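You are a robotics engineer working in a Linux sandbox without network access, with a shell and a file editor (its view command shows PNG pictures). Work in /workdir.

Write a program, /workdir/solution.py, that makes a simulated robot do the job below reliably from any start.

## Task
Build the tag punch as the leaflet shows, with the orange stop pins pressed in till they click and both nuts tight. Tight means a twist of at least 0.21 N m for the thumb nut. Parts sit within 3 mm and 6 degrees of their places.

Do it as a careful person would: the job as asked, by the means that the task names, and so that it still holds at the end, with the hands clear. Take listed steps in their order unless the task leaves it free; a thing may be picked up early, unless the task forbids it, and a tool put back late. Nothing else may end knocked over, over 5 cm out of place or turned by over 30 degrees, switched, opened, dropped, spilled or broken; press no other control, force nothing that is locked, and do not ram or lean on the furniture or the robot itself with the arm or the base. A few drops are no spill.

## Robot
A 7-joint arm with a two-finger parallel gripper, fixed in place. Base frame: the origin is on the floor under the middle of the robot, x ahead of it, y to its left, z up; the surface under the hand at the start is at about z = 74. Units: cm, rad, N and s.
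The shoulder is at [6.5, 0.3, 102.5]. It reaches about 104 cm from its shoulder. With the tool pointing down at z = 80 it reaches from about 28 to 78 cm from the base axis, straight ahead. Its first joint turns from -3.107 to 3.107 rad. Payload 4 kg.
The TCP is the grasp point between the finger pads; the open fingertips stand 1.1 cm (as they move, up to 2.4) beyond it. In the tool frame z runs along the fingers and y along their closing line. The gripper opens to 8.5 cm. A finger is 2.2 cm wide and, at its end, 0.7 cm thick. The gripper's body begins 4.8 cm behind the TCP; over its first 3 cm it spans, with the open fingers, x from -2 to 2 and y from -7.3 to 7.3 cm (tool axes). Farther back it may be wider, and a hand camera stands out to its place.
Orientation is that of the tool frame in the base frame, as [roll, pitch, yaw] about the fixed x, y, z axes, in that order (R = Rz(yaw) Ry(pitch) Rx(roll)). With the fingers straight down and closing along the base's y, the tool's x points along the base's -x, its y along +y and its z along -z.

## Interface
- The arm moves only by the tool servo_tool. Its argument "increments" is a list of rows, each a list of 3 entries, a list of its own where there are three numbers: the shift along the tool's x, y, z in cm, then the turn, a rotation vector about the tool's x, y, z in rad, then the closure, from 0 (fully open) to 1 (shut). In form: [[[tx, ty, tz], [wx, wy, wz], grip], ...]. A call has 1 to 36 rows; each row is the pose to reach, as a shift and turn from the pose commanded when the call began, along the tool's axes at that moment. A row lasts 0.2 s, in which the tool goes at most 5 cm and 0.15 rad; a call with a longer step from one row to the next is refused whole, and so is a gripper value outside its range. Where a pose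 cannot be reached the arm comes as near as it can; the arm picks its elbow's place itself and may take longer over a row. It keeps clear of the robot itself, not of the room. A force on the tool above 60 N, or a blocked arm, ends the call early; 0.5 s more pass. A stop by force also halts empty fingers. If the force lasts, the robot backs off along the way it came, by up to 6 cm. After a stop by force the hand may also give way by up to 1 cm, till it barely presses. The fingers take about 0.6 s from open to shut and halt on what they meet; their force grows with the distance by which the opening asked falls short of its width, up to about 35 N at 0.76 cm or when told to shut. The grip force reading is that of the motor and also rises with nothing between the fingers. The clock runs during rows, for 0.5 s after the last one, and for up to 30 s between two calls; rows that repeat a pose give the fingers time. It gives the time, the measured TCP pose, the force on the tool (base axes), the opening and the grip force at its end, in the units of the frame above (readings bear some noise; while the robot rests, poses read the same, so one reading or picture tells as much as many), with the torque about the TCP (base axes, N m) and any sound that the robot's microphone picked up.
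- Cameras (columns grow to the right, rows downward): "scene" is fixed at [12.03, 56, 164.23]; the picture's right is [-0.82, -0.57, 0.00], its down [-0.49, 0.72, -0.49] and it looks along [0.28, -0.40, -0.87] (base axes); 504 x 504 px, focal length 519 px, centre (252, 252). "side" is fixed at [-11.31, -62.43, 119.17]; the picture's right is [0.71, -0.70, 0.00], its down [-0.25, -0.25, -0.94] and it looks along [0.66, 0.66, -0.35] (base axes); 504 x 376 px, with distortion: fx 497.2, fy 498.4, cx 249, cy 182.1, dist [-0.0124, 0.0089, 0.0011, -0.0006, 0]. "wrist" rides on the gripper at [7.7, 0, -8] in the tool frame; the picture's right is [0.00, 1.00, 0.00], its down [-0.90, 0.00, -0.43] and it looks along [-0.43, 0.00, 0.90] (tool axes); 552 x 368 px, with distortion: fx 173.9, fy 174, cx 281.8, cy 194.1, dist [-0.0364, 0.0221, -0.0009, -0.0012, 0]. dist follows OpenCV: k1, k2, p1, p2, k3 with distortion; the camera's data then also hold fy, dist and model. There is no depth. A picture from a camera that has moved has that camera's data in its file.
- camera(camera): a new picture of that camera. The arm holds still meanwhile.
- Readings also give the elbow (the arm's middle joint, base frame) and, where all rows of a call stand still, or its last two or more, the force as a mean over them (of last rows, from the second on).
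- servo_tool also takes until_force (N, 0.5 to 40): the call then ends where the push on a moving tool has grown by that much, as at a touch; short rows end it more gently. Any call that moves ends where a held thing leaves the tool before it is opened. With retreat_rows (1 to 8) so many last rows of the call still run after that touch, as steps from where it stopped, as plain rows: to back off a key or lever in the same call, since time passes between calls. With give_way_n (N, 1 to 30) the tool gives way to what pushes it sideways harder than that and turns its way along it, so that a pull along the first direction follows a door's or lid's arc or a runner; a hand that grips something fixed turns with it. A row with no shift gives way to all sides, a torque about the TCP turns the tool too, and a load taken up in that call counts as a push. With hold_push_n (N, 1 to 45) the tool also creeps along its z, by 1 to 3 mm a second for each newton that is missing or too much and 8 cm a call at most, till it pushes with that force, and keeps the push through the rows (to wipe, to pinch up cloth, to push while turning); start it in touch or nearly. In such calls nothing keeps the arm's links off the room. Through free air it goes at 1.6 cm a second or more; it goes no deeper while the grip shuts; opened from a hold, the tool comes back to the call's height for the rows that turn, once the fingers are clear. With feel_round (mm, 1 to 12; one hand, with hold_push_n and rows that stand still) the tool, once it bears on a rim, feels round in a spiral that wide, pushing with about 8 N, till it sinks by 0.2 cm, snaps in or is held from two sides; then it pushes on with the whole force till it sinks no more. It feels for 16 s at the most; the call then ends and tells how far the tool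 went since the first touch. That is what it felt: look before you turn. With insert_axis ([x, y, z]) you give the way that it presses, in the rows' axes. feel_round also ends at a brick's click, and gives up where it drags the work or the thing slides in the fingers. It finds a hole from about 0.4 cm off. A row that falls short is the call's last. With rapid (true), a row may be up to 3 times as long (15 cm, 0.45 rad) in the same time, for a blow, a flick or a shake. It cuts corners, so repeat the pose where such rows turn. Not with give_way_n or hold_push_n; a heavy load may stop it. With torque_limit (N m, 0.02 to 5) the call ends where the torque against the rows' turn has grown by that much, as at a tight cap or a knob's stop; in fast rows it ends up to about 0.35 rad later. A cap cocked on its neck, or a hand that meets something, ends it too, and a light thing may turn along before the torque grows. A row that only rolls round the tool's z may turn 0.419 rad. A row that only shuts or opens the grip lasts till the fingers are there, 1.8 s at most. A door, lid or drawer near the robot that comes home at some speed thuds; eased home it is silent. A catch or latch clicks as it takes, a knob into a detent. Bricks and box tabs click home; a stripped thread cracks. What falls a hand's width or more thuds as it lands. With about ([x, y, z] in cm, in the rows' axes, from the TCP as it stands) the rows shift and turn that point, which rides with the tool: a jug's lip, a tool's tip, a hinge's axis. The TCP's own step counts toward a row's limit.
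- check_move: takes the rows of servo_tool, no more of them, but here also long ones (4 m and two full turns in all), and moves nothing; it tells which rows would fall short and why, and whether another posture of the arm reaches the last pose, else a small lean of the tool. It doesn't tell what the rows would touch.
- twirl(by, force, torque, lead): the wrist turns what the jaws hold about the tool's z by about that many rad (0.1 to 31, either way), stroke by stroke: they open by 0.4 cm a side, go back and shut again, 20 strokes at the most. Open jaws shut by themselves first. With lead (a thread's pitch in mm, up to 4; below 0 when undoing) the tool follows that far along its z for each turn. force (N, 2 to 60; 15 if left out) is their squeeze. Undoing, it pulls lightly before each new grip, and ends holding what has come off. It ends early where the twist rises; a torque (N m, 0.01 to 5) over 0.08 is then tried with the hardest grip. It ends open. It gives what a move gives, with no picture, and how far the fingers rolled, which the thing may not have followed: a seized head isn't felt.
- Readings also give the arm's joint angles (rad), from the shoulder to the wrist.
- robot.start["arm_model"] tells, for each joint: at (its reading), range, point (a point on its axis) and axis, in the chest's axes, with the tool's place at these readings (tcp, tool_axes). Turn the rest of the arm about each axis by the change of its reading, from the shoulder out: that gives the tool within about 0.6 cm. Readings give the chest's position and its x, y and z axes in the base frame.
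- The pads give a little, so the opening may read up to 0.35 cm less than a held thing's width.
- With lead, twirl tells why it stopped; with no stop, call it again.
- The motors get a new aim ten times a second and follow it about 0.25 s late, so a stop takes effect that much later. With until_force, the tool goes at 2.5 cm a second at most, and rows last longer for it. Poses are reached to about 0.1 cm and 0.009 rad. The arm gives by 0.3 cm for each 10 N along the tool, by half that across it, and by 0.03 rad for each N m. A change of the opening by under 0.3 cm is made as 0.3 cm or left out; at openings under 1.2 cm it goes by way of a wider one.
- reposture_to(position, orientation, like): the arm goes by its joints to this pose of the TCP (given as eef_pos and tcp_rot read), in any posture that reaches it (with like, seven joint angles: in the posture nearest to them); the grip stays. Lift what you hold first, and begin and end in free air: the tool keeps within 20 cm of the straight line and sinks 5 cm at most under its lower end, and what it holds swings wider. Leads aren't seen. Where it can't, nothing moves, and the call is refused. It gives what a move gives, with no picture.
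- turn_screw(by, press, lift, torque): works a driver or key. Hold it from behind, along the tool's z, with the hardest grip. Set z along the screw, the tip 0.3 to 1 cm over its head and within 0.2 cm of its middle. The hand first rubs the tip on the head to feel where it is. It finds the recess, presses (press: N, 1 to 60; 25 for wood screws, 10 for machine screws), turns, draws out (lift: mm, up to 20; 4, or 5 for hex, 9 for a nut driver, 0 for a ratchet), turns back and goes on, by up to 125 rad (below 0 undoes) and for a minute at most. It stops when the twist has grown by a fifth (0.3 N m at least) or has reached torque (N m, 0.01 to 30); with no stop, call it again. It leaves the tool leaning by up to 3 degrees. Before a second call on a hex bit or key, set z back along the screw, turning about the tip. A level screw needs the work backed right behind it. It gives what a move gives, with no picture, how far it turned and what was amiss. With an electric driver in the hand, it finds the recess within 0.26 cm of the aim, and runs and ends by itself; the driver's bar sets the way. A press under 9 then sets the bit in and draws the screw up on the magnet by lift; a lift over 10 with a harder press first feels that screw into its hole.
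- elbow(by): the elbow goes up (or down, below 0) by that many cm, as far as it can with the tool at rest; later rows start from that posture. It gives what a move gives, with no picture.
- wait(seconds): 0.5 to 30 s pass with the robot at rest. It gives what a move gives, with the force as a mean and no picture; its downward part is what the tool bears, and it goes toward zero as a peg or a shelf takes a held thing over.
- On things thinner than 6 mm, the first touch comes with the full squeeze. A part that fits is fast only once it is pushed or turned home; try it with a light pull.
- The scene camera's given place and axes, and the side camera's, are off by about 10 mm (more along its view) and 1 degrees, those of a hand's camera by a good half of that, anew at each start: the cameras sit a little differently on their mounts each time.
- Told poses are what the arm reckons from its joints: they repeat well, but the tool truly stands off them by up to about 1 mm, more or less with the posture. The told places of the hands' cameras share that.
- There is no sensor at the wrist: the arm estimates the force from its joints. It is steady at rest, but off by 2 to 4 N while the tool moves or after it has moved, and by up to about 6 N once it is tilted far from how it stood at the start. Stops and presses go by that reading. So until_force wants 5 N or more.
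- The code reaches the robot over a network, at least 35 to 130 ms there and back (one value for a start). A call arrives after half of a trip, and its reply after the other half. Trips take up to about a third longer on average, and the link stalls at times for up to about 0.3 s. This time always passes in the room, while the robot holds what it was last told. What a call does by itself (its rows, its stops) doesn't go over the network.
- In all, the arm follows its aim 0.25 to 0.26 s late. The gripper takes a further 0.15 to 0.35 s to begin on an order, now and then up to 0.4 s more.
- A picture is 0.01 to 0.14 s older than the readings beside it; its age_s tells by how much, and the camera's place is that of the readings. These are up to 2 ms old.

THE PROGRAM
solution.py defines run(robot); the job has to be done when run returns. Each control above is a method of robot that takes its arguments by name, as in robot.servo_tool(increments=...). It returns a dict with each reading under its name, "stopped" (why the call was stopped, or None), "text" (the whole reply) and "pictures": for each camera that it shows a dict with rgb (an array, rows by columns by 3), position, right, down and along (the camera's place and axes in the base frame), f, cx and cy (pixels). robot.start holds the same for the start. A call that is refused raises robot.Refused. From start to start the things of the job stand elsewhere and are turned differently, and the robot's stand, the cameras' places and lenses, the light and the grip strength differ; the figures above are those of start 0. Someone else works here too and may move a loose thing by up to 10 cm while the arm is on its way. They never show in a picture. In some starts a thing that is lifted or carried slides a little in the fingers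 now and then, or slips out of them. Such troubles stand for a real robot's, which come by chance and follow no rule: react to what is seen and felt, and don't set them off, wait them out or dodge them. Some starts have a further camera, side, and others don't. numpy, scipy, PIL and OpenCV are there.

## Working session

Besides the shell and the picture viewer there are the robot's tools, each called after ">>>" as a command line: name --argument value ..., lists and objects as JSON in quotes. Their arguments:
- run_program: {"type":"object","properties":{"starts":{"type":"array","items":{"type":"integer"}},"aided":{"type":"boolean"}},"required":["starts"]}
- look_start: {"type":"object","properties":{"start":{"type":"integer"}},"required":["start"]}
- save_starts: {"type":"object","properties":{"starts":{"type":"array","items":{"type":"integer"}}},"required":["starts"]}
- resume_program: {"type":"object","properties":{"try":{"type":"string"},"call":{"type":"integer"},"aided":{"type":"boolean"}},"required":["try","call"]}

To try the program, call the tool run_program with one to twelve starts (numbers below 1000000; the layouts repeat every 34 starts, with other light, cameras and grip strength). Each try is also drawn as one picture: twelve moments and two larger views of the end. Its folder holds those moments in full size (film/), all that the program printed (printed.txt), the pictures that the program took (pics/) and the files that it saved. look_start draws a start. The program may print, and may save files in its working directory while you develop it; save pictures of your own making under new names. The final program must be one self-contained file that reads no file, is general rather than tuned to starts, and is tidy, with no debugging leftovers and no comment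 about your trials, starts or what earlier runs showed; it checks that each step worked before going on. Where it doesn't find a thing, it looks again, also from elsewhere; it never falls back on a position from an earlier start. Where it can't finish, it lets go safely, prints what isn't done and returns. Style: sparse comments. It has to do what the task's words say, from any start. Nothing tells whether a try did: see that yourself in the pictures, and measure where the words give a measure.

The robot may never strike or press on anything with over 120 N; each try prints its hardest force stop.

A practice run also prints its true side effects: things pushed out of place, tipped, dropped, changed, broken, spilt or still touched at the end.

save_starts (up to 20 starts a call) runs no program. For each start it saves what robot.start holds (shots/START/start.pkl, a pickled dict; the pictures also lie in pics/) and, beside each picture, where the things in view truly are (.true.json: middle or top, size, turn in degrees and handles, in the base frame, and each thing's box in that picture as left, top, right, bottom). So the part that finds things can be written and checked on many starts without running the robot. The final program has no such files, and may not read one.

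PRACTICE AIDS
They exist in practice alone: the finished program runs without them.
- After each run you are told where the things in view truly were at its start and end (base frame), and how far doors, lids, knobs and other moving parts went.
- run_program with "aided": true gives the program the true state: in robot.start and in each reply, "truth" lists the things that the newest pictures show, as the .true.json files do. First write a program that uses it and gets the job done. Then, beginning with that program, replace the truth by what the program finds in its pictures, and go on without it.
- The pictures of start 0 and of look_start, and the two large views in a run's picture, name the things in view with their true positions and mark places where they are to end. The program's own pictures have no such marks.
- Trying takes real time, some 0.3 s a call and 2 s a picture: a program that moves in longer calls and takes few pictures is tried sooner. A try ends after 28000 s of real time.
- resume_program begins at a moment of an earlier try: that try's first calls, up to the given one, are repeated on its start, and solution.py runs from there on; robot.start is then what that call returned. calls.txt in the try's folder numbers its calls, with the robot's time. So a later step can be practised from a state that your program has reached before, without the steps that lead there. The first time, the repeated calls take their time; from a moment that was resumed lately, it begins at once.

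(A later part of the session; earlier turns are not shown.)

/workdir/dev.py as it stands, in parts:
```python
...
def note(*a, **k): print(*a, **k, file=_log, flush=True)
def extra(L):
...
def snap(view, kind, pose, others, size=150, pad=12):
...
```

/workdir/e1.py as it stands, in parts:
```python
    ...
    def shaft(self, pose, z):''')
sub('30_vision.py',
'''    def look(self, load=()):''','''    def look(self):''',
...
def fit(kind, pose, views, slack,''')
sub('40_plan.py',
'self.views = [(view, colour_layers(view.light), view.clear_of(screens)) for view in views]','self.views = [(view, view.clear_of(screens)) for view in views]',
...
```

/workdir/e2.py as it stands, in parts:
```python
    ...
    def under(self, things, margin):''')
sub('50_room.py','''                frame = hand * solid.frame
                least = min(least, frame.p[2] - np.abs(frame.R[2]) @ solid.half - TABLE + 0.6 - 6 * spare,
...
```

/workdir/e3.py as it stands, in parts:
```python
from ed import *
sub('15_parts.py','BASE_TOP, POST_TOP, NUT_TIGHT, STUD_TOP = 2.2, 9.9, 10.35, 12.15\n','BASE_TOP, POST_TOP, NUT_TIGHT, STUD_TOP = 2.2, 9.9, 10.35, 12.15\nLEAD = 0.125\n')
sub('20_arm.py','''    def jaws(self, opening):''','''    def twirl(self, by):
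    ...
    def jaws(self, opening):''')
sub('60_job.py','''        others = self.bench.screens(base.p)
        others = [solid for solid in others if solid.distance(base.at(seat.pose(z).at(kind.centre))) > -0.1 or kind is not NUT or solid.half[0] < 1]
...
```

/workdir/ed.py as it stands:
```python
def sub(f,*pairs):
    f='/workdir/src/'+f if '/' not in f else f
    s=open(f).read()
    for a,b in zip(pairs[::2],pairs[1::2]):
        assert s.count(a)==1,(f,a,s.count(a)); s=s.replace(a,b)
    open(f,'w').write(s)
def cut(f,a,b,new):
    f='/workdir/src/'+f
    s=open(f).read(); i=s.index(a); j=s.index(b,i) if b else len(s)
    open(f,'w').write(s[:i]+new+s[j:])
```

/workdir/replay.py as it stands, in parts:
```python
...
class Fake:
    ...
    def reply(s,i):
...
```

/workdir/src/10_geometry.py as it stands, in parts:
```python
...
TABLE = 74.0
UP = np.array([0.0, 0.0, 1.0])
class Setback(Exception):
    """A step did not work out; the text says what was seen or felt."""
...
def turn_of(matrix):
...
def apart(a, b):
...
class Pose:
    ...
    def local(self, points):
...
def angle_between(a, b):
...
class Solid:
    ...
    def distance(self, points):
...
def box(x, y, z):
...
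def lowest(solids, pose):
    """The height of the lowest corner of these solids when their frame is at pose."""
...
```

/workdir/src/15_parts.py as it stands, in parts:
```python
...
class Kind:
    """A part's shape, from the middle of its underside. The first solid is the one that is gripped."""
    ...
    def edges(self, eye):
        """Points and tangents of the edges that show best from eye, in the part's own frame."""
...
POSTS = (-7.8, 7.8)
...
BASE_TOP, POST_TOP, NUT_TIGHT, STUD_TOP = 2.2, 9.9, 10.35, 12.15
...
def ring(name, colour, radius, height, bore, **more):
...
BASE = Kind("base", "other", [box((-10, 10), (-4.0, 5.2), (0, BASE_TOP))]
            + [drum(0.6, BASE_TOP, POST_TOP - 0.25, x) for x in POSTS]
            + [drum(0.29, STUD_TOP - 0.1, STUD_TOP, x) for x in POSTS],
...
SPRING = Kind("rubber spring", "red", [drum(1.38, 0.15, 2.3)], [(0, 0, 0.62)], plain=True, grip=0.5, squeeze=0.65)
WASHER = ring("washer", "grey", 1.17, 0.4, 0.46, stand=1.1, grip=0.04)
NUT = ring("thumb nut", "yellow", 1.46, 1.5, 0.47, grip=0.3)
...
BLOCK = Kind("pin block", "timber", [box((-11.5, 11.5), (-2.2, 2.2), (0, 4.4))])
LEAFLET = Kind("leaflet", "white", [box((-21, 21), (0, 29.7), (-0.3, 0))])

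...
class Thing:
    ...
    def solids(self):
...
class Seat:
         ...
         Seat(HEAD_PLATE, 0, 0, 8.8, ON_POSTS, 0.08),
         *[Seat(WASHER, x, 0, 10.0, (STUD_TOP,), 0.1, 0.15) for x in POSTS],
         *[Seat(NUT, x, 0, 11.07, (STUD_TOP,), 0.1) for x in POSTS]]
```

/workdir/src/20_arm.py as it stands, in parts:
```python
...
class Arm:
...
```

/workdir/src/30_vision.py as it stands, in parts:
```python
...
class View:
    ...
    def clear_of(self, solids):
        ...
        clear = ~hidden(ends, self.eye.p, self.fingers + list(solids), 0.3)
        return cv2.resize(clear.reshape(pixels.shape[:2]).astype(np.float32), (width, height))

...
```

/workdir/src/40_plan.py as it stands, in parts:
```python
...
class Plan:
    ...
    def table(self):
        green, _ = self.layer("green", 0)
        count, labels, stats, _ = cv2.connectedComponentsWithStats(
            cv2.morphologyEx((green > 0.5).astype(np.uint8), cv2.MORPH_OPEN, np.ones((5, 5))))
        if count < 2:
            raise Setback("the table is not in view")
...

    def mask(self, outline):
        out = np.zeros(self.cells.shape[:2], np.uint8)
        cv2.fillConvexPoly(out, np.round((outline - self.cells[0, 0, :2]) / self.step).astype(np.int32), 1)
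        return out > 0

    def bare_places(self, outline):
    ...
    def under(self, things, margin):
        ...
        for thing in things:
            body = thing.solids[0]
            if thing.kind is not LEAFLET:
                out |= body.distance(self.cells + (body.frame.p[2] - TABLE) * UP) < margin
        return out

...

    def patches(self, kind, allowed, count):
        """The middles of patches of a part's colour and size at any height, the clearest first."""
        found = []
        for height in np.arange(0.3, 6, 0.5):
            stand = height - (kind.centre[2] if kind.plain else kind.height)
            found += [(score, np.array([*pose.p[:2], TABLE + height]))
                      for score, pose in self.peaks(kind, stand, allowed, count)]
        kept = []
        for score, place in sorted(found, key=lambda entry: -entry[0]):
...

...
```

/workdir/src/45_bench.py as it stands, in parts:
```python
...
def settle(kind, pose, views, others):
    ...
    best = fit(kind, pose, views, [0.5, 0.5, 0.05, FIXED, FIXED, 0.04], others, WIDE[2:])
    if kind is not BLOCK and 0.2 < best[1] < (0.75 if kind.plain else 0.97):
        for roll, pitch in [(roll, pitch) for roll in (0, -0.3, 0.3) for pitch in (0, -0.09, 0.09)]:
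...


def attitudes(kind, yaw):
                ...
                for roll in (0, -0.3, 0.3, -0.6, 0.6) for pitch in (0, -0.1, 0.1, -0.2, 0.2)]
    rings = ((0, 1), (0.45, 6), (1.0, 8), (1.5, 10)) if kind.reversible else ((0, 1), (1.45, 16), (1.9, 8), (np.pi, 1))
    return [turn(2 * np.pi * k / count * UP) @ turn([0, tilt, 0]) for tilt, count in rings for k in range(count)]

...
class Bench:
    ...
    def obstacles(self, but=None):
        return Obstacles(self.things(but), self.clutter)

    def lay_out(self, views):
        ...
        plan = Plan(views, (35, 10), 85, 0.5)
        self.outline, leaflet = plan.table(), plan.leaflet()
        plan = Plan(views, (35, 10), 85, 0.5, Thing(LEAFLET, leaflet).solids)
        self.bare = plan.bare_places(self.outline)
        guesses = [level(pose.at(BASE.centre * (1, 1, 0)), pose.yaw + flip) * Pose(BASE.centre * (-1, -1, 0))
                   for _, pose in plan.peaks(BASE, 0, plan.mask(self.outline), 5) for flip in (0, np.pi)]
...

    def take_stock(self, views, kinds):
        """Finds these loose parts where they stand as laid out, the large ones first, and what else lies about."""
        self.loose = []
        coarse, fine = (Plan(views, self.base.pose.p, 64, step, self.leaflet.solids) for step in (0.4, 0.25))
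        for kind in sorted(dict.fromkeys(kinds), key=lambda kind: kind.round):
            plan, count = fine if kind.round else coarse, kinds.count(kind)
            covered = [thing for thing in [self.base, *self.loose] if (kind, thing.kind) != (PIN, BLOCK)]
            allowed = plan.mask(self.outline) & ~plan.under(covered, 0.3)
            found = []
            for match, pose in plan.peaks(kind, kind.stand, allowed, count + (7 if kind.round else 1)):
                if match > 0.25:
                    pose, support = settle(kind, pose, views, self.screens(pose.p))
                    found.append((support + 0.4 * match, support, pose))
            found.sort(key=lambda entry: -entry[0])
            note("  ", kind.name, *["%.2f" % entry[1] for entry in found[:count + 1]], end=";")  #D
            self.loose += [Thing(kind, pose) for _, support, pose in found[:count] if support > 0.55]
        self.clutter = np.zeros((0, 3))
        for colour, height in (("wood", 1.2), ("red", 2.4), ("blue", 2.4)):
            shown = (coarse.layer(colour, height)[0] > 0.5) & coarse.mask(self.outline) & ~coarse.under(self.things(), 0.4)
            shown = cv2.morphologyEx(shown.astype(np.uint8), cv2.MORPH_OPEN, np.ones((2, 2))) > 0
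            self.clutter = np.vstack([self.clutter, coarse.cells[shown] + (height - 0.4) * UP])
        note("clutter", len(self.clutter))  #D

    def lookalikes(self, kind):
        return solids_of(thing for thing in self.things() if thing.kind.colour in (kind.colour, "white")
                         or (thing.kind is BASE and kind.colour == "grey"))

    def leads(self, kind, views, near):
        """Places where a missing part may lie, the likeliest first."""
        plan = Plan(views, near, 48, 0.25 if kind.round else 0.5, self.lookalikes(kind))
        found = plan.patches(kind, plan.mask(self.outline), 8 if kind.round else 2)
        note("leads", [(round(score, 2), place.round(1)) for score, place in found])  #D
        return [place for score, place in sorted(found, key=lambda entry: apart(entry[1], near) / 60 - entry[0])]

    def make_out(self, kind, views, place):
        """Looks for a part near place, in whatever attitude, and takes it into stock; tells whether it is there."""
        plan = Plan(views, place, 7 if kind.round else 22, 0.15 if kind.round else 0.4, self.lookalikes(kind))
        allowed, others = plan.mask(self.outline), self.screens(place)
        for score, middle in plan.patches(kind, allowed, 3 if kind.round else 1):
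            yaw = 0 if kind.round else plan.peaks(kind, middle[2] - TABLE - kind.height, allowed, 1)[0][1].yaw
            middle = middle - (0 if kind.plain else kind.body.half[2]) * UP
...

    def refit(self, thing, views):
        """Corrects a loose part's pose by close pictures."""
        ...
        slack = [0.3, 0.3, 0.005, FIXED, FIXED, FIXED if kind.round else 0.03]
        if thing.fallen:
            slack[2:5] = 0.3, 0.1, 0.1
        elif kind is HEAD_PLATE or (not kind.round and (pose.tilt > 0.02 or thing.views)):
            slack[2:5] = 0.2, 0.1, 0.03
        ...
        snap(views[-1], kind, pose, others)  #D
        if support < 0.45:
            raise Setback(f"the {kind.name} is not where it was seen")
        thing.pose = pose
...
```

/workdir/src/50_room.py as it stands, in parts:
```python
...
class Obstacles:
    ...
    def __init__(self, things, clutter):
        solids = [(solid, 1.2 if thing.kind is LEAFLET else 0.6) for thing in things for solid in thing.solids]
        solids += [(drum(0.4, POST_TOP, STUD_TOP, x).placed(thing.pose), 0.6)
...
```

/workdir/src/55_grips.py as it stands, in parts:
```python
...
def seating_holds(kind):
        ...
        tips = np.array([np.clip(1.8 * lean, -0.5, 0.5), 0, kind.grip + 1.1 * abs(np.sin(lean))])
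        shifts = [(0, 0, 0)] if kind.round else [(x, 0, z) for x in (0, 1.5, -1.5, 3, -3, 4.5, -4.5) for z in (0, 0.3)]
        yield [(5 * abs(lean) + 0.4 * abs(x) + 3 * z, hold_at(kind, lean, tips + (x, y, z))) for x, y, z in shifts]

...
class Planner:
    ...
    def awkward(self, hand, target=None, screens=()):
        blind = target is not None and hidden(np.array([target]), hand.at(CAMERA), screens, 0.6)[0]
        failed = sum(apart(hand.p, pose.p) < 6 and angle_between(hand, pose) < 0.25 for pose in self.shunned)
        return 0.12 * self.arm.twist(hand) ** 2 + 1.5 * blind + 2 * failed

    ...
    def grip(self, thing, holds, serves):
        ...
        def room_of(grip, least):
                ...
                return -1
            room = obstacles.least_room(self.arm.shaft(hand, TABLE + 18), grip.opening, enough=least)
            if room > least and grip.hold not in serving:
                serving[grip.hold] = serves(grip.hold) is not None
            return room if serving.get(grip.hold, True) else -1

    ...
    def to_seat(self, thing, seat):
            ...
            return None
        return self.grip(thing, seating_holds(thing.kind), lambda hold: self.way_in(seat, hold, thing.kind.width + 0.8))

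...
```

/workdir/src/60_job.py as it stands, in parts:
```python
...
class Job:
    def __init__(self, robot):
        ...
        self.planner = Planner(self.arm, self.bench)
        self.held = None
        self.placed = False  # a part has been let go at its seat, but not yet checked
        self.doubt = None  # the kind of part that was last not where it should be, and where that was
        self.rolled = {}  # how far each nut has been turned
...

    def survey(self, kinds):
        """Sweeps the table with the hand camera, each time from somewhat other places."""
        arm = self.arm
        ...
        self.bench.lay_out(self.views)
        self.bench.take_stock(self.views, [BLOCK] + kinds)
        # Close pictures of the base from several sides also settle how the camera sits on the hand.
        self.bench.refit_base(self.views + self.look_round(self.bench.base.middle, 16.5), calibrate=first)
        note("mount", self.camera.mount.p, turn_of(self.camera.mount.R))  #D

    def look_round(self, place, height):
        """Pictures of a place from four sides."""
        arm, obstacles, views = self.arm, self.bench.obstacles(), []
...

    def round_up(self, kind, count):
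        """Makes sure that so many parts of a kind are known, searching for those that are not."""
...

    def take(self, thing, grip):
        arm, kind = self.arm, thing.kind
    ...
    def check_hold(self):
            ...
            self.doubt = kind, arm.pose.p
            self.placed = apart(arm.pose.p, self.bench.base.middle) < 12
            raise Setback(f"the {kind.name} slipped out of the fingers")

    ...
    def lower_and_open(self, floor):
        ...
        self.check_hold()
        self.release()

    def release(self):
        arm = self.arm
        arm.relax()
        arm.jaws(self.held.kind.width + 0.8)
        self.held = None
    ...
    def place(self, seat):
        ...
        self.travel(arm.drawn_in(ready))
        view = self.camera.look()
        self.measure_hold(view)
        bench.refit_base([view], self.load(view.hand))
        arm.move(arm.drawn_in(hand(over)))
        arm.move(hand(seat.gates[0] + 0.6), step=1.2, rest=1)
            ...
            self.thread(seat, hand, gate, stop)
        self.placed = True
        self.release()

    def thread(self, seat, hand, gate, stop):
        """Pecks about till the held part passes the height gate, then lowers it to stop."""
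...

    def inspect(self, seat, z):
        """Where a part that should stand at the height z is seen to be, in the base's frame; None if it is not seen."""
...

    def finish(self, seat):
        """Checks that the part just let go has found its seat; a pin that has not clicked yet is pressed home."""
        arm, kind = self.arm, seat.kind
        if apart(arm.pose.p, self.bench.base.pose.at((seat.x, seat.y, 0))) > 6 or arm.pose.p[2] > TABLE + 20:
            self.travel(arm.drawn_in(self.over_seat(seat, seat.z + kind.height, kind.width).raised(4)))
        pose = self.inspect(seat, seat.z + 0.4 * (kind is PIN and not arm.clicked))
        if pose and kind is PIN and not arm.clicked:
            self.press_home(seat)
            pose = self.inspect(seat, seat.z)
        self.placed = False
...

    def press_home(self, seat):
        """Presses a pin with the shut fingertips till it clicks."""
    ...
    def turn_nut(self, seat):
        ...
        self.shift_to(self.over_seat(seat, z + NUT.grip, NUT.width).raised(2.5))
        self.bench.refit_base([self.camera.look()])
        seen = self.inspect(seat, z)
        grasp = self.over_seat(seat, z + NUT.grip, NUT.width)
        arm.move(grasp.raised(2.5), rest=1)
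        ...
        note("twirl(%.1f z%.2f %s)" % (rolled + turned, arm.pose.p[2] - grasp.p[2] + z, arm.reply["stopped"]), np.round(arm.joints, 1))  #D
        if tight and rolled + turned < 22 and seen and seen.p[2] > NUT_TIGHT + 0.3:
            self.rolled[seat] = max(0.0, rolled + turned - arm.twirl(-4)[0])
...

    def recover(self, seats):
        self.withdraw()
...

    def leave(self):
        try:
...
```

View /workdir/v/o.png

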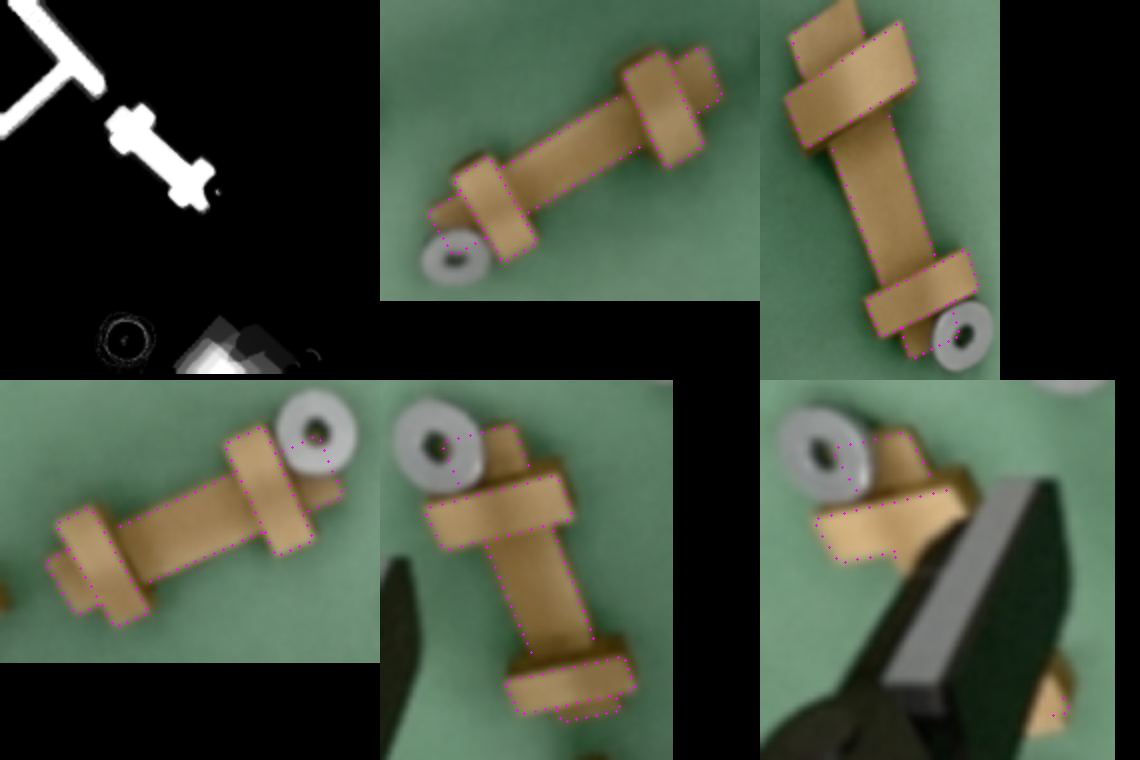

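```bash
cd /workdir; cat > t38.py <<'E'
from t34 import *
import xt
C=cases(); ims=[]; lab=[]
old=xt.colour_layers
def layers(light):
    L=old(light)
    red, green, blue = light.transpose(2, 0, 1)
    mat = (green > 1.35 * red) & (green > 1.2 * blue) & (green > 0.04)
    reference = np.median(light[mat], 0) if mat.mean() > 0.01 else np.array([0.16, 0.3, 0.19])
    red, green, blue = (((light + 0.002) / reference * (0.52, 1, 0.63)) ** (1 / 2.2)).transpose(2, 0, 1)
    total = red + green + blue
    a, b = (red - green) / total, (blue - green) / total
    s=np.hypot(a,b)
    L['steel']=(ramp(s,.105,.045)*ramp(total,1.5,2.0)).astype(np.float32)
    return L
xt.colour_layers=layers
for i in (11,25,41,43,44,45):
    s,t,ns=C[i]; run,d,cam,bench=setup(s)
    for views in ([moment(run,n,cam)[0] for n in d['second']],[moment(run,n,cam)[0] for n in ns]):
        plan=Plan(views,t['centre'],9,.15,bench.leaflet.solids+bench.base.solids)
        for c in ('grey','steel','other'):
            ims.append(cv2.resize(cv2.cvtColor((np.clip(plan.layer(c,.5)[0],0,1)*255).astype(np.uint8),cv2.COLOR_GRAY2BGR)[::-1],None,fx=1.4,fy=1.4)); lab.append(f'{i} {c}')
show(ims,6,labels=lab)
E
python3 t38.py
```

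```text
(no output)
```

View /workdir/v/o.png

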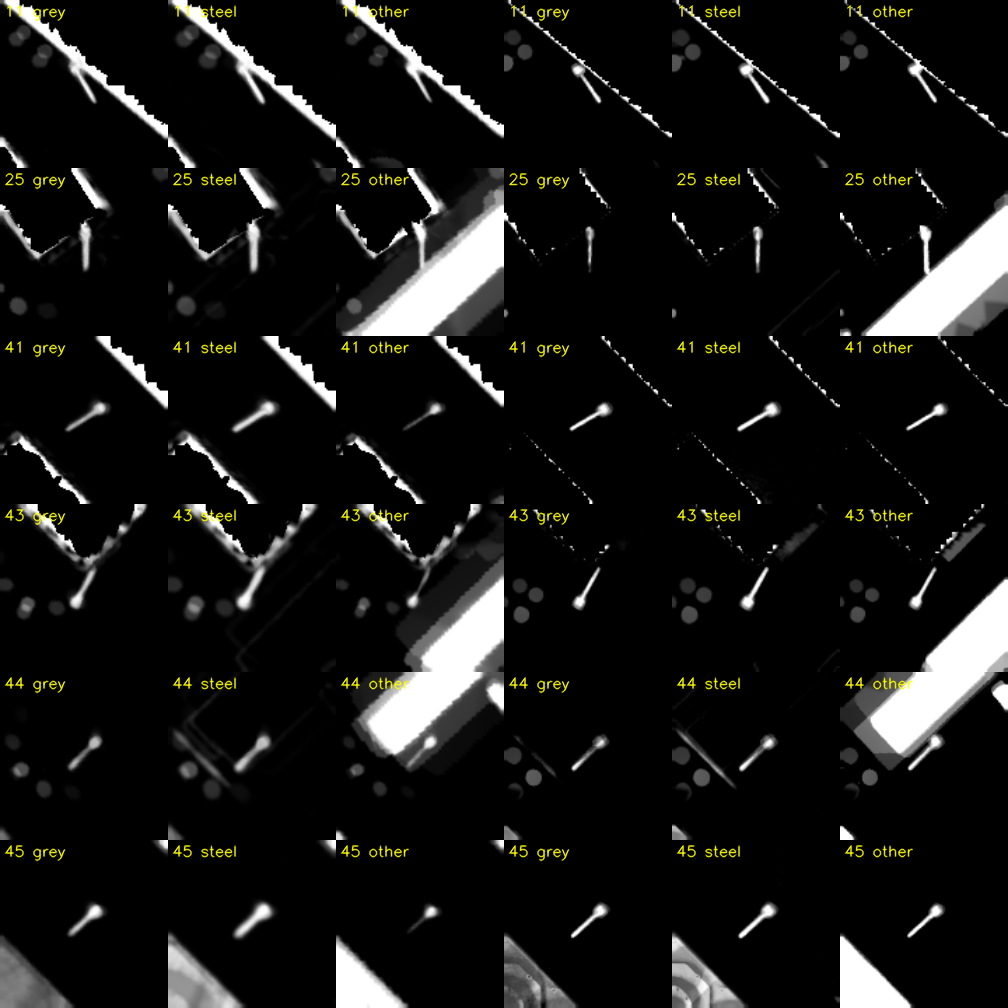

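```bash
cd /workdir
cat > e4.py <<'E'
from ed import *
sub('15_parts.py',
'''WASHER = ring("washer", "grey", 1.17, 0.4, 0.46, stand=1.1, grip=0.04)''',
'''WASHER = ring("washer", "grey", 1.17, 0.4, 0.46, stand=1.1, grip=-0.25)''',
'''LEAFLET = Kind(''',
'''STAND = Kind("washer stand", "timber", [box((-5, 5), (-1, 1), (0, 0.4))]
             + [box((x - 0.7, x + 0.7), (-1.8, 1.8), (0, 1.1)) for x in (-3, 3)])
HOLDERS = {PIN: BLOCK, WASHER: STAND}
LEAFLET = Kind(''',
'''(STUD_TOP,), 0.1, 0.15) for x in POSTS],
         *[Seat(NUT''','''(STUD_TOP,), 0.1, 0.45) for x in POSTS],
         *[Seat(NUT''')
sub('30_vision.py',
'''        return cv2.resize(clear.reshape(pixels.shape[:2]).astype(np.float32), (width, height))''',
'''        clear = cv2.resize(clear.reshape(pixels.shape[:2]).astype(np.float32), (width, height))
        return cv2.erode((clear > 0.9).astype(np.float32), np.ones((5, 5)))''')
sub('40_plan.py',
'''        green, _ = self.layer("green", 0)
        count, labels, stats, _ = cv2.connectedComponentsWithStats(
            cv2.morphologyEx((green > 0.5).astype(np.uint8), cv2.MORPH_OPEN, np.ones((5, 5))))
''','''        """The outline of the green top. Things on it may cut it into pieces, so gaps are bridged."""
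        green = cv2.morphologyEx((self.layer("green", 0)[0] > 0.5).astype(np.uint8), cv2.MORPH_OPEN, np.ones((5, 5)))
        green = cv2.morphologyEx(green, cv2.MORPH_CLOSE, np.ones((31, 31)))
        count, labels, stats, _ = cv2.connectedComponentsWithStats(green)
''')
E
python3 e4.py; cat > t39.py <<'E'
# first surveys of all recorded layouts: outline + stock vs truth
from t23 import *
import xt,os,json
from multiprocessing import Pool
from t7 import true_things
def first_views(run):
    f,st=load_run(run); ns=sorted(st)[:14]
    cam=fake_camera(f.start); cam.hands=[Pose(*st[ns[-1]]['to_hand'])]
    V=[moment(run,n,cam)[0] for n in ns]
    close=[v for v in V[10:] if v.hand.p[2]<100]
    return f,cam,V[:10],close
def runs():
    R={}
    for d in sorted(glob.glob('runs/02[1-9]_start*')+glob.glob('runs/03[0-9]_start*')):
        b=os.path.basename(d)
        if os.path.exists(d+'/states.pkl') or os.path.exists(f'v/st_{b}.pkl'): R.setdefault(int(b.split('start')[1])%34,b)
    return R
def one(run):
    xt.note=lambda *a,**k:None
    f,cam,V,close=first_views(run)
    plan=Plan(V,(35,10),85,.5); g,_=plan.layer('green',0)
    im=cv2.cvtColor((g*255).astype(np.uint8),cv2.COLOR_GRAY2BGR)
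    o=plan.table(); cv2.polylines(im,[np.round((o-plan.cells[0,0,:2])/.5).astype(np.int32)],True,(0,0,255),2)
    xt._cache.clear()
    return cv2.resize(im[::-1].copy(),None,fx=.55,fy=.55,interpolation=cv2.INTER_AREA)
if __name__=='__main__':
    R=runs(); print(sorted(R))
    with Pool(2) as p: ims=p.map(one,[R[k] for k in sorted(R)],1)
    show(ims,7,labels=[str(k) for k in sorted(R)])
E
time python3 t39.py; cat t7.py | head -40
```

```text
[1, 3, 5, 7, 8, 9, 10, 11, 12, 14, 15, 17, 20, 21, 22, 24, 27, 28, 29, 30, 31, 32, 33]
from xt import *
import truth
K={k.name:k for k in globals().copy().values() if isinstance(k,Kind)}; K['punch base']=BASE
def true_things(s):
    out=[]
    for t in truth.load(s%34):
        k=K.get(t['name'])
        if k is None: continue
        c=np.array(t['centre']); y=np.radians(t['yaw'])
        p=level((c[0],c[1],74),y)*Pose((0,-.6,0)) if k is BASE else level(c-[0,0,t['size'][2]/2],y)
        out.append(Thing(k,p))
    return out
def survey(s,r='019'):
    d=pickle.load(open(f'runs/{r}_start{s}/survey.pkl','rb')); cam=fake_camera(d['start']); return cam,[View(p,cam,8.5) for p in d['pics']]
if __name__=='__main__':
  data={}
  for s in (1,2,3,4,5,6,8,10,16):
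    cam,vs=survey(s); T=true_things(s); b=T[0]
    p,sup=fit(BASE,b.pose,vs,[.1,.1,.1,.003,.003,.01],reaches=(8,6,4,3,2,1.5,1.5),calibrate=True)
    tabs=[]
    for v in vs:
        im=v.light; g=(im[...,1]>1.35*im[...,0])&(im[...,1]>1.2*im[...,2])&(im[...,1]>.04); tab=np.median(im[g],0); tabs.append(tab)
        def add(n,P):
            u=v.project(P); ok=v.inside(u)&~hidden(P,v.eye.p,v.fingers,.2)
            if ok.any(): data.setdefault(n,[]).append(np.log((v.sample(u[ok][None],v.light)[0]+.002)/tab))
        for t in T:
            k=t.kind
            if k is HEAD_PLATE and abs(t.pose.p[2]-75.2)>.3 and abs(t.pose.p[2]-74)>.1: continue
            add(k.name,t.pose.at(circle(0,0,k.height,(k.width/2+k.holes[0][2])/2 if k.holes else .2)[0][::3] if k.round else [(x,y,k.height) for x in (-6,-2,2,6) for y in (-1.2,1.2)]))
        data.setdefault('table',[]).append(np.log((im[g][::400]+.002)/tab))
    t=np.array(tabs); print(s,round(sup,2),cam.mount.p,turn_of(cam.mount.R),np.log(t[:,0]/t[:,1]).mean().round(2),np.log(t[:,2]/t[:,1]).mean().round(2),t[:,1].min().round(2),t[:,1].max().round(2))
  for n,d in data.items():
    d=np.vstack(d); a,b,l=d[:,0]-d[:,1],d[:,2]-d[:,1],d[:,1]
    print(f'{n:15s}',len(d),*[np.percentile(x,[3,15,50,85,97]).round(2) for x in (a,b,l)])
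real	0m6.504s
user	0m11.285s
sys	0m1.134s
```

View /workdir/v/o.png

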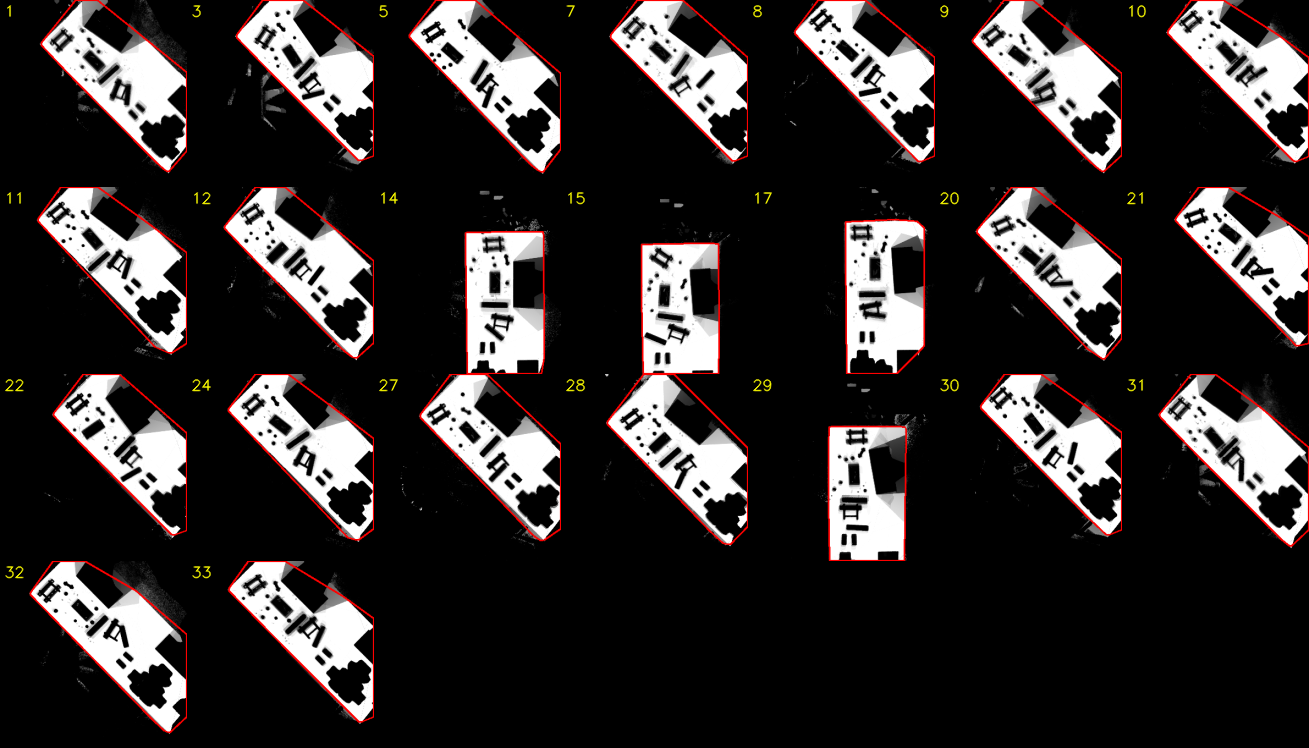

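```bash
cd /workdir; cat > e5.py <<'E'
from ed import *
# ---- plan
sub('40_plan.py',
'''    def mask(self, outline):
        out = np.zeros(self.cells.shape[:2], np.uint8)
        cv2.fillConvexPoly(out, np.round((outline - self.cells[0, 0, :2]) / self.step).astype(np.int32), 1)
        return out > 0
''','''    def mask(self, outline):
        out = np.zeros(self.cells.shape[:2], np.uint8)
        cv2.fillConvexPoly(out, np.round((outline - self.cells[0, 0, :2]) / self.step).astype(np.int32), 1)
        return cv2.dilate(out, np.ones((int(1.5 / self.step) | 1,) * 2)) > 0
''',
'''            body = thing.solids[0]
            if thing.kind is not LEAFLET:
                out |= body.distance(self.cells + (body.frame.p[2] - TABLE) * UP) < margin
''','''            for solid in thing.solids if thing.kind is not LEAFLET else ():
                out |= solid.distance(self.cells + (solid.frame.p[2] - TABLE) * UP) < margin
''',
'''    def patches(self, kind, allowed, count):
        """The middles of patches of a part's colour and size at any height, the clearest first."""
        found = []
        for height in np.arange(0.3, 6, 0.5):
            stand = height - (kind.centre[2] if kind.plain else kind.height)
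            found += [(score, np.array([*pose.p[:2], TABLE + height]))
                      for score, pose in self.peaks(kind, stand, allowed, count)]
''','''    def patches(self, kind, low, high, count):
        """The middles of patches of a part's colour and size, the clearest first. The masks say where to look."""
        found = []
        for height in np.arange(0.3, 14.5 if high.any() else 6.5, 0.5 if kind.round else 1.0):
            stand = height - (kind.centre[2] if kind.plain else kind.height)
            found += [(score, np.array([*pose.p[:2], TABLE + height]))
                      for score, pose in self.peaks(kind, stand, low if height < 6.5 else high, count)]
''')
# ---- bench
sub('45_bench.py',
'''    if kind is not BLOCK and 0.2 <''','''    if kind.stand and 0.2 <''',
'''((0, 1), (1.45, 16), (1.9, 8), (np.pi, 1))''','''((0, 1), (0.3, 5), (1.45, 30), (1.9, 10), (np.pi, 1))''',
'''        self.outline, leaflet = plan.table(), plan.leaflet()
        plan = Plan(views, (35, 10), 85, 0.5, Thing(LEAFLET, leaflet).solids)
        self.bare = plan.bare_places(self.outline)
''','''        self.outline, leaflet = plan.table(), plan.leaflet()
        plan = Plan(views, (35, 10), 85, 0.5, Thing(LEAFLET, leaflet).solids)
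''')
cut('45_bench.py','    def take_stock(','    def refit(self, thing',
'''    def take_stock(self, views, kinds):
        """Finds these loose parts where they stand as laid out, the large ones first, and what else lies about."""
        self.loose, self.outline = [], Plan(views, (35, 10), 85, 0.5).table()
        coarse, fine = (Plan(views, self.base.pose.p, 64, step, self.leaflet.solids) for step in (0.4, 0.25))
        self.bare = coarse.bare_places(self.outline)
        kinds = [BLOCK, STAND] + kinds
        for kind in sorted(dict.fromkeys(kinds), key=lambda kind: kind.round):
            plan, count = fine if kind.round else coarse, kinds.count(kind)
            covered = [thing for thing in [self.base, *self.loose] if thing.kind is not HOLDERS.get(kind)]
            allowed = plan.mask(self.outline) & ~plan.under(covered, 0.3)
            found = []
            for match, pose in plan.peaks(kind, kind.stand, allowed, count + (7 if kind.round else 3 if kind is STAND else 1)):
                if match > 0.25:
                    pose, support = settle(kind, pose, views, self.screens(pose.p))
                    found.append((support + 0.4 * match, support, pose))
            found.sort(key=lambda entry: -entry[0])
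            note("  ", kind.name, *["%.2f/%.2f" % (entry[1], (entry[0] - entry[1]) / 0.4) for entry in found[:count + 1]], end=";")  #D
            self.loose += [Thing(kind, pose) for _, support, pose in found[:count] if support > 0.55]
        self.clutter = np.zeros((0, 3))
        for colour, height in (("wood", 1.2), ("red", 2.4), ("blue", 2.4)):
            shown = (coarse.layer(colour, height)[0] > 0.5) & coarse.mask(self.outline) & ~coarse.under(self.things(), 0.5)
            shown = cv2.morphologyEx(shown.astype(np.uint8), cv2.MORPH_OPEN, np.ones((2, 2))) > 0
            self.clutter = np.vstack([self.clutter, coarse.cells[shown] + height * UP])
        note("clutter", len(self.clutter))  #D

    def patches(self, kind, views, near, span, step, count):
        """Maps what lies about near, without the known things of a part's colour, and finds patches like that part."""
        alike = [thing for thing in self.things() if thing.kind.colour in (kind.colour, "white")
                 or (thing.kind is BASE and kind.colour == "grey")]
        plan = Plan(views, near, span, step, solids_of(alike))
        return plan, plan.patches(kind, plan.mask(self.outline), plan.under([self.base], 0.5), count)

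    def leads(self, kind, views, near):
        """Places where a missing part may lie, the likeliest first."""
        _, found = self.patches(kind, views, near, *((48, 0.25, 8) if kind.round else (60, 0.5, 2)))
        note("leads", [(round(score, 2), place.round(1)) for score, place in found])  #D
        return [place for score, place in sorted(found, key=lambda entry: apart(entry[1], near) / 60 - entry[0])]

    def borne(self, thing):
        """Whether a part in this pose would rest on something, and not lie within anything."""
        skin = np.vstack([solid.skin(0.4) for solid in thing.solids])
        others = self.screens(thing.middle)
        blocks = [solid for solid in others if not (solid.round and thing.kind.holes and solid.half[0] < 0.65)]
        gap = min([skin[:, 2].min() - TABLE] + [solid.distance(skin).min() for solid in others])
        on_clutter = skin[:, 2].min() < TABLE + 2.9 and thing.solids[0].distance(self.clutter).min(initial=9) < 1.5
        return (gap < 0.35 or on_clutter) and all(solid.distance(thing.middle) > 0 for solid in blocks)

    def make_out(self, kind, views, place):
        """Looks for a part near place, in whatever attitude, and takes it into stock; tells whether it is there."""
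        plan, patches = self.patches(kind, views, place, *((8, 0.15, 3) if kind.round else (22, 0.4, 1)))
        others, found = self.screens(place), []
        for score, middle in patches:
            yaw = 0 if kind.round else plan.peaks(kind, middle[2] - TABLE - kind.height, True, 1)[0][1].yaw
            middle = middle - (0 if kind.plain else kind.body.half[2]) * UP
            guesses = [Pose(middle, axes) * Pose(-kind.centre) for axes in attitudes(kind, yaw)]
            pose, support = tumble(kind, guesses, views, others)
            thing = Thing(kind, pose, tuple(views))
            note("   made out %.2f" % score, middle.round(1), "-> %.2f" % support, thing.middle.round(2), pose.R[:, 2].round(2), self.borne(thing))  #D
            if support > 0.6 and self.borne(thing):
                found.append((support, thing))
        if found:
            thing = max(found, key=lambda entry: entry[0])[1]
            for view in views: snap(view, kind, thing.pose, others)  #D
            self.loose.append(thing)
            self.clutter = self.clutter[thing.solids[0].distance(self.clutter) > 0.5]
        return bool(found)

    def sighted(self, seat, views, z):
        """The height at which a part is seen at its seat, where it should stand at z; None if it is not there."""
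        kind, base = seat.kind, self.base.pose
        others = solids_of(thing for thing in [self.base, *self.stack()] if thing.kind is not NUT)
        slack = [0.02, 0.02, 0.3, FIXED, FIXED if kind.round else 0.03, 0.003]
        found = fit(kind, base * seat.pose(z), views, slack, others)
        if found[1] < 0.8:
            tried = [fit(kind, base * seat.pose(guess), views, slack, others)
                     for guess in np.arange(z - 0.8, seat.gates[0] + 0.5, 0.4)]
            found = max([found] + tried, key=lambda entry: entry[1] - 0.12 * (entry is not found))
        pose, support = found
        shade = likeness(kind, pose, views, others)
        note("seen[%.2f %.2f %s]" % (support, shade, (base.local(pose.p) - (seat.x, seat.y, z)).round(2)), end=" ")  #D
        snap(views[0], kind, pose, others)  #D
        return base.local(pose.p)[2] if min(support, shade) > 0.35 and pose.tilt < 0.03 else None

    def filled(self, seat, views):
        """Whether a part is seen in this seat. A pin counts even if it still has to be pressed home."""
        proud = 0.3 * (seat.kind is PIN)
        z = self.sighted(seat, views, seat.z + proud)
        return z is not None and abs(z - seat.z - proud) < 0.27 + proud

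''')
sub('45_bench.py',
'''        if support < 0.45:
            raise Setback(f"the {kind.name} is not where it was seen")''',
'''        # In the hand's shadow a dark part shows hardly any edges.
        if support < 0.45 and not (kind.plain and likeness(kind, pose, views[-1:], others) > 0.6):
            raise Setback(f"the {kind.name} is not where it was seen")''',
'''        return Obstacles(self.things(but), self.clutter)''',
'''        """What the hand has to keep clear of; not the part that it is to take, nor the rack right under that."""
        floor = lowest(but.kind.solids, but.pose) + 0.2 if but else TABLE
        return Obstacles(self.things(but), self.clutter[self.clutter[:, 2] > floor] + 0.2 * UP)''')
sub('50_room.py','''1.2 if thing.kind is LEAFLET else 0.6)''','''{LEAFLET: 1.2, STAND: 0.25}.get(thing.kind, 0.6))''')
# ---- grips
sub('55_grips.py',
'''        shifts = [(0, 0, 0)] if kind.round else [(x, 0, z) for x in (0, 1.5, -1.5, 3, -3, 4.5, -4.5) for z in (0, 0.3)]
''','''        shifts = [(x, 0, z) for x in ((0,) if kind.round else (0, 1.5, -1.5, 3, -3, 4.5, -4.5))
                  for z in ((0,) if kind.round and kind is not WASHER else (0, 0.3))]
''',
'''            room = obstacles.least_room(self.arm.shaft(hand, TABLE + 18), grip.opening, enough=least)
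''','''            room = obstacles.least_room(self.arm.shaft(hand, TABLE + 18), grip.opening, enough=least)
            if room > least:
                room = min(room, obstacles.room(hand, kind.width) + 0.25)
''',
'''        if thing.fallen:
            return None
        return self.grip(''','''        return self.grip(''',
'''        failed = sum(apart(hand.p, pose.p) < 6 and angle_between(hand, pose) < 0.25 for pose in self.shunned)
''','''        failed = sum(ramp(apart(hand.p, pose.p), 6, 0) * ramp(angle_between(hand, pose), 0.6, 0) for pose in self.shunned)
''','''1.5 * blind + 2 * failed''','''1.5 * blind + 4 * failed''')
# ---- job
sub('60_job.py',
'''        self.placed = False  # a part has been let go at its seat, but not yet checked
''','',
'''        self.held = None
        self.doubt = None  #''','''        self.todo = list(SEATS)
        self.held = None
        self.doubt = None  #''',
'''    def survey(self, kinds):
        """Sweeps the table with the hand camera, each time from somewhat other places."""''',
'''    def survey(self):
        """Sweeps the table with the hand camera, each time from somewhat other places; gives close pictures of the base."""''',
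'''        self.bench.take_stock(self.views, [BLOCK] + kinds)
        # Close pictures of the base from several sides also settle how the camera sits on the hand.
        self.bench.refit_base(self.views + self.look_round(self.bench.base.middle, 16.5), calibrate=first)
        note("mount", self.camera.mount.p, turn_of(self.camera.mount.R))  #D
''','''        # Close pictures of the base from several sides also settle how the camera sits on the hand.
        close = self.look_round(self.bench.base.middle, 16.5)
        self.bench.refit_base(self.views + close, calibrate=first)
        note("mount", self.camera.mount.p, turn_of(self.camera.mount.R))  #D
        return close
''',
'''            self.placed = apart(arm.pose.p, self.bench.base.middle) < 12
''','',
'''        self.placed = True
        self.release()

    def thread''','''        self.release()

    def thread''',
'''                self.placed = True
                self.release()''','''                self.doubt = self.held.kind, arm.pose.p
                self.release()''')
cut('60_job.py','    def round_up(','    def take(self',
'''    def round_up(self, kind):
        """Searches for the parts of a kind if one has gone astray or none is known."""
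        bench, near = self.bench, self.bench.base.middle
        wanted = sum(seat.kind is kind for seat in self.todo)

        def known():
            return [thing for thing in bench.loose if thing.kind is kind]

        leads = [thing.middle for thing in known()]
        if self.doubt and self.doubt[0] is kind:
            near, bench.loose = self.doubt[1], [thing for thing in bench.loose if thing.kind is not kind]
        self.doubt = None
        if known():
            return
        self.arm.jaws(8.5)
        visited = []
        for place in sorted(leads, key=lambda lead: apart(lead, near)) + [near] + bench.leads(kind, self.views, near):
            if len(known()) < wanted and len(visited) < 8 and all(apart(place, other) > 4 for other in visited):
                visited.append(place)
                note("\\n  search at", place.round(1), "#%d" % len(_tape))  #D
                views = self.look_round(place, 9)
                while len(views) > 1 and len(known()) < wanted and bench.make_out(kind, views, place):
                    pass
        if not known():
            self.doubt = kind, near
            raise Setback(f"a {kind.name} is nowhere to be seen")

    # ---- taking a part

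    def fetch(self, seat):
        """Takes a part for this seat. One that has fallen over or lies awkwardly is first set down elsewhere."""
        kind, planner = seat.kind, self.planner
        self.round_up(kind)
        for _ in range(4):
            self.straighten()
            things = sorted((thing for thing in self.bench.loose if thing.kind is kind),
                            key=lambda thing: apart(thing.middle, self.bench.base.middle))
            for thing in things:
                grip = planner.to_seat(thing, seat)
                if grip:
                    return self.take(thing, grip)
            for thing in things:
                grip = planner.to_table(thing, False) or (thing.fallen and planner.to_table(thing, True))
                if grip:
                    self.take(thing, grip)
                    self.set_down()
                    break
            else:
                break
        self.doubt = kind, things[0].middle
        raise Setback(f"no {kind.name} lies where the fingers can take it")

''')
cut('60_job.py','    def inspect(','    def press_home(',
'''    def finish(self, seat):
        """Books a part that is seen in its seat; a pin that has not clicked yet is pressed home first."""
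        if seat.kind is PIN and not self.arm.clicked:
            self.press_home(seat)
        self.doubt, self.arm.clicked = None, False
        self.todo.remove(seat)
        self.bench.fitted.append(Thing(seat.kind, seat.pose(seat.z)))

''')
sub('60_job.py',
'''        self.release()

    def thread''','''        self.release()
        if not bench.filled(seat, [self.camera.look()]):
            self.doubt = kind, arm.pose.p
            raise Setback(f"the {kind.name} is not seen in its seat")

    def thread''',
'''        self.bench.refit_base([self.camera.look()])
        seen = self.inspect(seat, z)
''','''        view = self.camera.look()
        self.bench.refit_base([view])
        seen = self.bench.sighted(seat, [view], z)
''',
'''seen and seen.p[2] > NUT_TIGHT + 0.3''','''seen and seen > NUT_TIGHT + 0.3''')
cut('60_job.py','    def recover(','    def leave(',
'''    def recover(self):
        """Gets the hand clear and finds everything anew. A part that got away may have dropped into its seat."""
        self.withdraw()
        if self.held:
            self.set_down()
        close, self.arm.clicked = self.survey(), False
        if self.doubt:
            for seat in [seat for seat in self.todo if seat.kind is self.doubt[0]]:
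                if self.bench.filled(seat, close):
                    self.finish(seat)
        self.bench.take_stock(self.views, [seat.kind for seat in self.todo])

    def build(self):
        """Fits the parts in order and tightens the nuts; gives what is not done."""
        troubled, failures = True, 0
        while failures < 8:
            try:
                if troubled:
                    note("\\nrecover t%.0f #%d" % (self.arm.reply["t"], len(_tape)), end=" ")  #D
                    self.recover()
                    troubled = False
                note("\\n%s t%.0f #%d" % (self.todo[0].kind.name if self.todo else "tighten", self.arm.reply["t"], len(_tape)), end=" ")  #D
                if not self.todo:
                    self.tighten()
                    return []
                seat = self.todo[0]
                self.fetch(seat)
                self.place(seat)
                self.finish(seat)
                failures, self.planner.shunned = 0, []
            except (Setback, self.robot.Refused) as setback:
                print(f"Setback: {setback}.")
                note("\\n  SETBACK #%d" % len(_tape), setback, extra(self.arm.reply))  #D
                troubled, failures = True, failures + (1 if self.todo else 3)
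                self.planner.shunned += filter(None, [getattr(setback, "hand", None)])
        return [seat.kind.name for seat in self.todo] + ["tightening the nuts"]

''')
E
python3 e5.py && cat > t40.py <<'E'
# first surveys offline: stock vs truth, and a plan for every part
from t39 import *
def one(a):
    s,run=a; log=[]
    xt.note=lambda *a,**k:log.append(' '.join(map(str,a)))
    f,cam,V,close=first_views(run); b=Bench(); t0=time.time()
    try:
        b.lay_out(V); b.refit_base(V+close,calibrate=True); del log[:]
        b.take_stock(V,[x.kind for x in SEATS])
    except Setback as e: return f'{s} {e}'
    T=true_things(s); worst=max((min([apart(t.middle,u.middle) for u in b.loose+[b.base] if u.kind.name==t.kind.name],default=9),t.kind.name) for t in T)
    out=f'{s} n{len(b.loose)} worst {worst[0]:.2f} {worst[1]} t{time.time()-t0:.0f}'
    pickle.dump(dict(log=log,base=(b.base.pose.p,b.base.pose.R),leaflet=(b.leaflet.pose.p,b.leaflet.pose.R),loose=[(t.kind.name,(t.pose.p,t.pose.R)) for t in b.loose],clutter=b.clutter,bare=b.bare,outline=b.outline,start={k:v for k,v in f.start.items() if k!='pictures'}),open(f'v/bench{s}.pkl','wb'))
    xt._cache.clear()
    return out+' '+' '.join(l.strip() for l in log if any(k in l for k in ('block','washer')))
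if __name__=='__main__':
    R=runs(); S=[int(a) for a in sys.argv[1:]] or sorted(R)
    with Pool(2) as p:
        for l in p.imap(one,[(k,R[k]) for k in S]): print(l)
E
time python3 t40.py
```

```text
1 n22 worst 0.11 die button t23 pin block 0.86/0.59 0.06/0.26 washer stand 0.78/0.52 0.42/0.44 washer 0.89/0.90 0.89/0.90 0.42/0.80
3 n22 worst 0.15 washer t21 pin block 0.92/0.61 0.11/0.29 washer stand 0.80/0.53 0.28/0.53 washer 0.77/0.89 0.70/0.90 0.42/0.55
5 n22 worst 0.14 die button t21 pin block 0.91/0.51 0.09/0.29 washer stand 0.83/0.57 0.35/0.61 washer 0.83/0.82 0.80/0.85 0.37/0.42
7 n22 worst 0.14 rubber spring t22 pin block 0.90/0.63 0.12/0.30 washer stand 0.84/0.58 0.31/0.54 washer 0.83/0.82 0.76/0.82 0.45/0.43
8 n22 worst 0.17 punch plate t23 pin block 0.88/0.53 0.09/0.28 washer stand 0.81/0.57 0.35/0.42 washer 0.77/0.86 0.71/0.84 0.35/0.50
9 n22 worst 0.17 spacer collar t23 pin block 0.89/0.56 0.04/0.25 washer stand 0.66/0.55 0.35/0.46 washer 0.84/0.86 0.65/0.85 0.34/0.51
10 n22 worst 0.16 rubber spring t21 pin block 0.91/0.49 0.14/0.27 washer stand 0.81/0.59 0.34/0.43 washer 0.78/0.80 0.69/0.84 0.43/0.82
11 n22 worst 0.13 hole punch t22 pin block 0.94/0.52 washer stand 0.85/0.58 0.37/0.45 washer 0.86/0.81 0.78/0.82 0.31/0.53
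12 n21 worst 0.18 die plate t23 pin block 0.31/0.50 washer stand 0.79/0.56 0.38/0.46 washer 0.91/0.83 0.87/0.86 0.43/0.57
14 n22 worst 0.20 spacer collar t23 pin block 0.92/0.74 washer stand 0.79/0.58 0.37/0.48 washer 0.82/0.84 0.75/0.82 0.35/0.59
15 n22 worst 0.21 spacer collar t22 pin block 0.91/0.51 washer stand 0.81/0.55 0.31/0.46 washer 0.90/0.87 0.90/0.83 0.18/0.65
17 n22 worst 0.17 spacer collar t23 pin block 0.91/0.71 washer stand 0.81/0.59 0.26/0.43 washer 0.85/0.85 0.80/0.84 0.44/0.52
20 n21 worst 19.79 hole punch t21 pin block 0.91/0.61 0.11/0.30 washer stand 0.78/0.58 0.36/0.45 washer 0.88/0.81 0.84/0.77 0.37/0.57
21 n22 worst 0.15 washer t21 pin block 0.91/0.65 0.08/0.30 washer stand 0.79/0.55 0.35/0.50 washer 0.89/0.77 0.73/0.85 0.38/0.73
22 n22 worst 0.13 head plate t21 pin block 0.90/0.57 0.11/0.29 washer stand 0.82/0.56 0.34/0.47 washer 0.86/0.88 0.83/0.87 0.28/0.61
24 n21 worst 0.24 hole punch t22 pin block 0.28/0.51 0.08/0.29 washer stand 0.81/0.58 0.40/0.48 washer 0.70/0.83 0.67/0.85 0.21/0.78
27 n22 worst 0.14 rubber spring t22 pin block 0.91/0.65 0.15/0.29 washer stand 0.82/0.59 0.34/0.53 washer 0.88/0.84 0.87/0.83 0.33/0.58
28 n22 worst 0.13 punch plate t22 pin block 0.90/0.69 0.11/0.29 washer stand 0.80/0.56 0.32/0.46 washer 0.98/0.90 0.88/0.87 0.32/0.51
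29 n22 worst 0.20 hole punch t23 pin block 0.88/0.59 washer stand 0.70/0.51 0.35/0.49 washer 0.94/0.91 0.90/0.89 0.27/0.64
30 n21 worst 0.18 die button t22 pin block 0.25/0.52 0.11/0.29 washer stand 0.78/0.58 0.31/0.54 washer 0.78/0.85 0.58/0.86 0.36/0.76
31 n21 worst 0.13 punch plate t23 pin block 0.19/0.46 0.12/0.26 washer stand 0.77/0.53 0.34/0.43 washer 0.93/0.89 0.88/0.90 0.42/0.63
32 n22 worst 0.17 washer t24 pin block 0.92/0.68 0.08/0.29 washer stand 0.72/0.51 0.39/0.44 washer 0.87/0.91 0.77/0.90 0.37/0.44
33 n22 worst 0.24 washer t22 pin block 0.88/0.49 0.06/0.29 washer stand 0.73/0.54 0.33/0.52 washer 0.64/0.87 0.59/0.90 0.38/0.50
real	4m23.652s
user	8m16.302s
sys	0m11.382s
```

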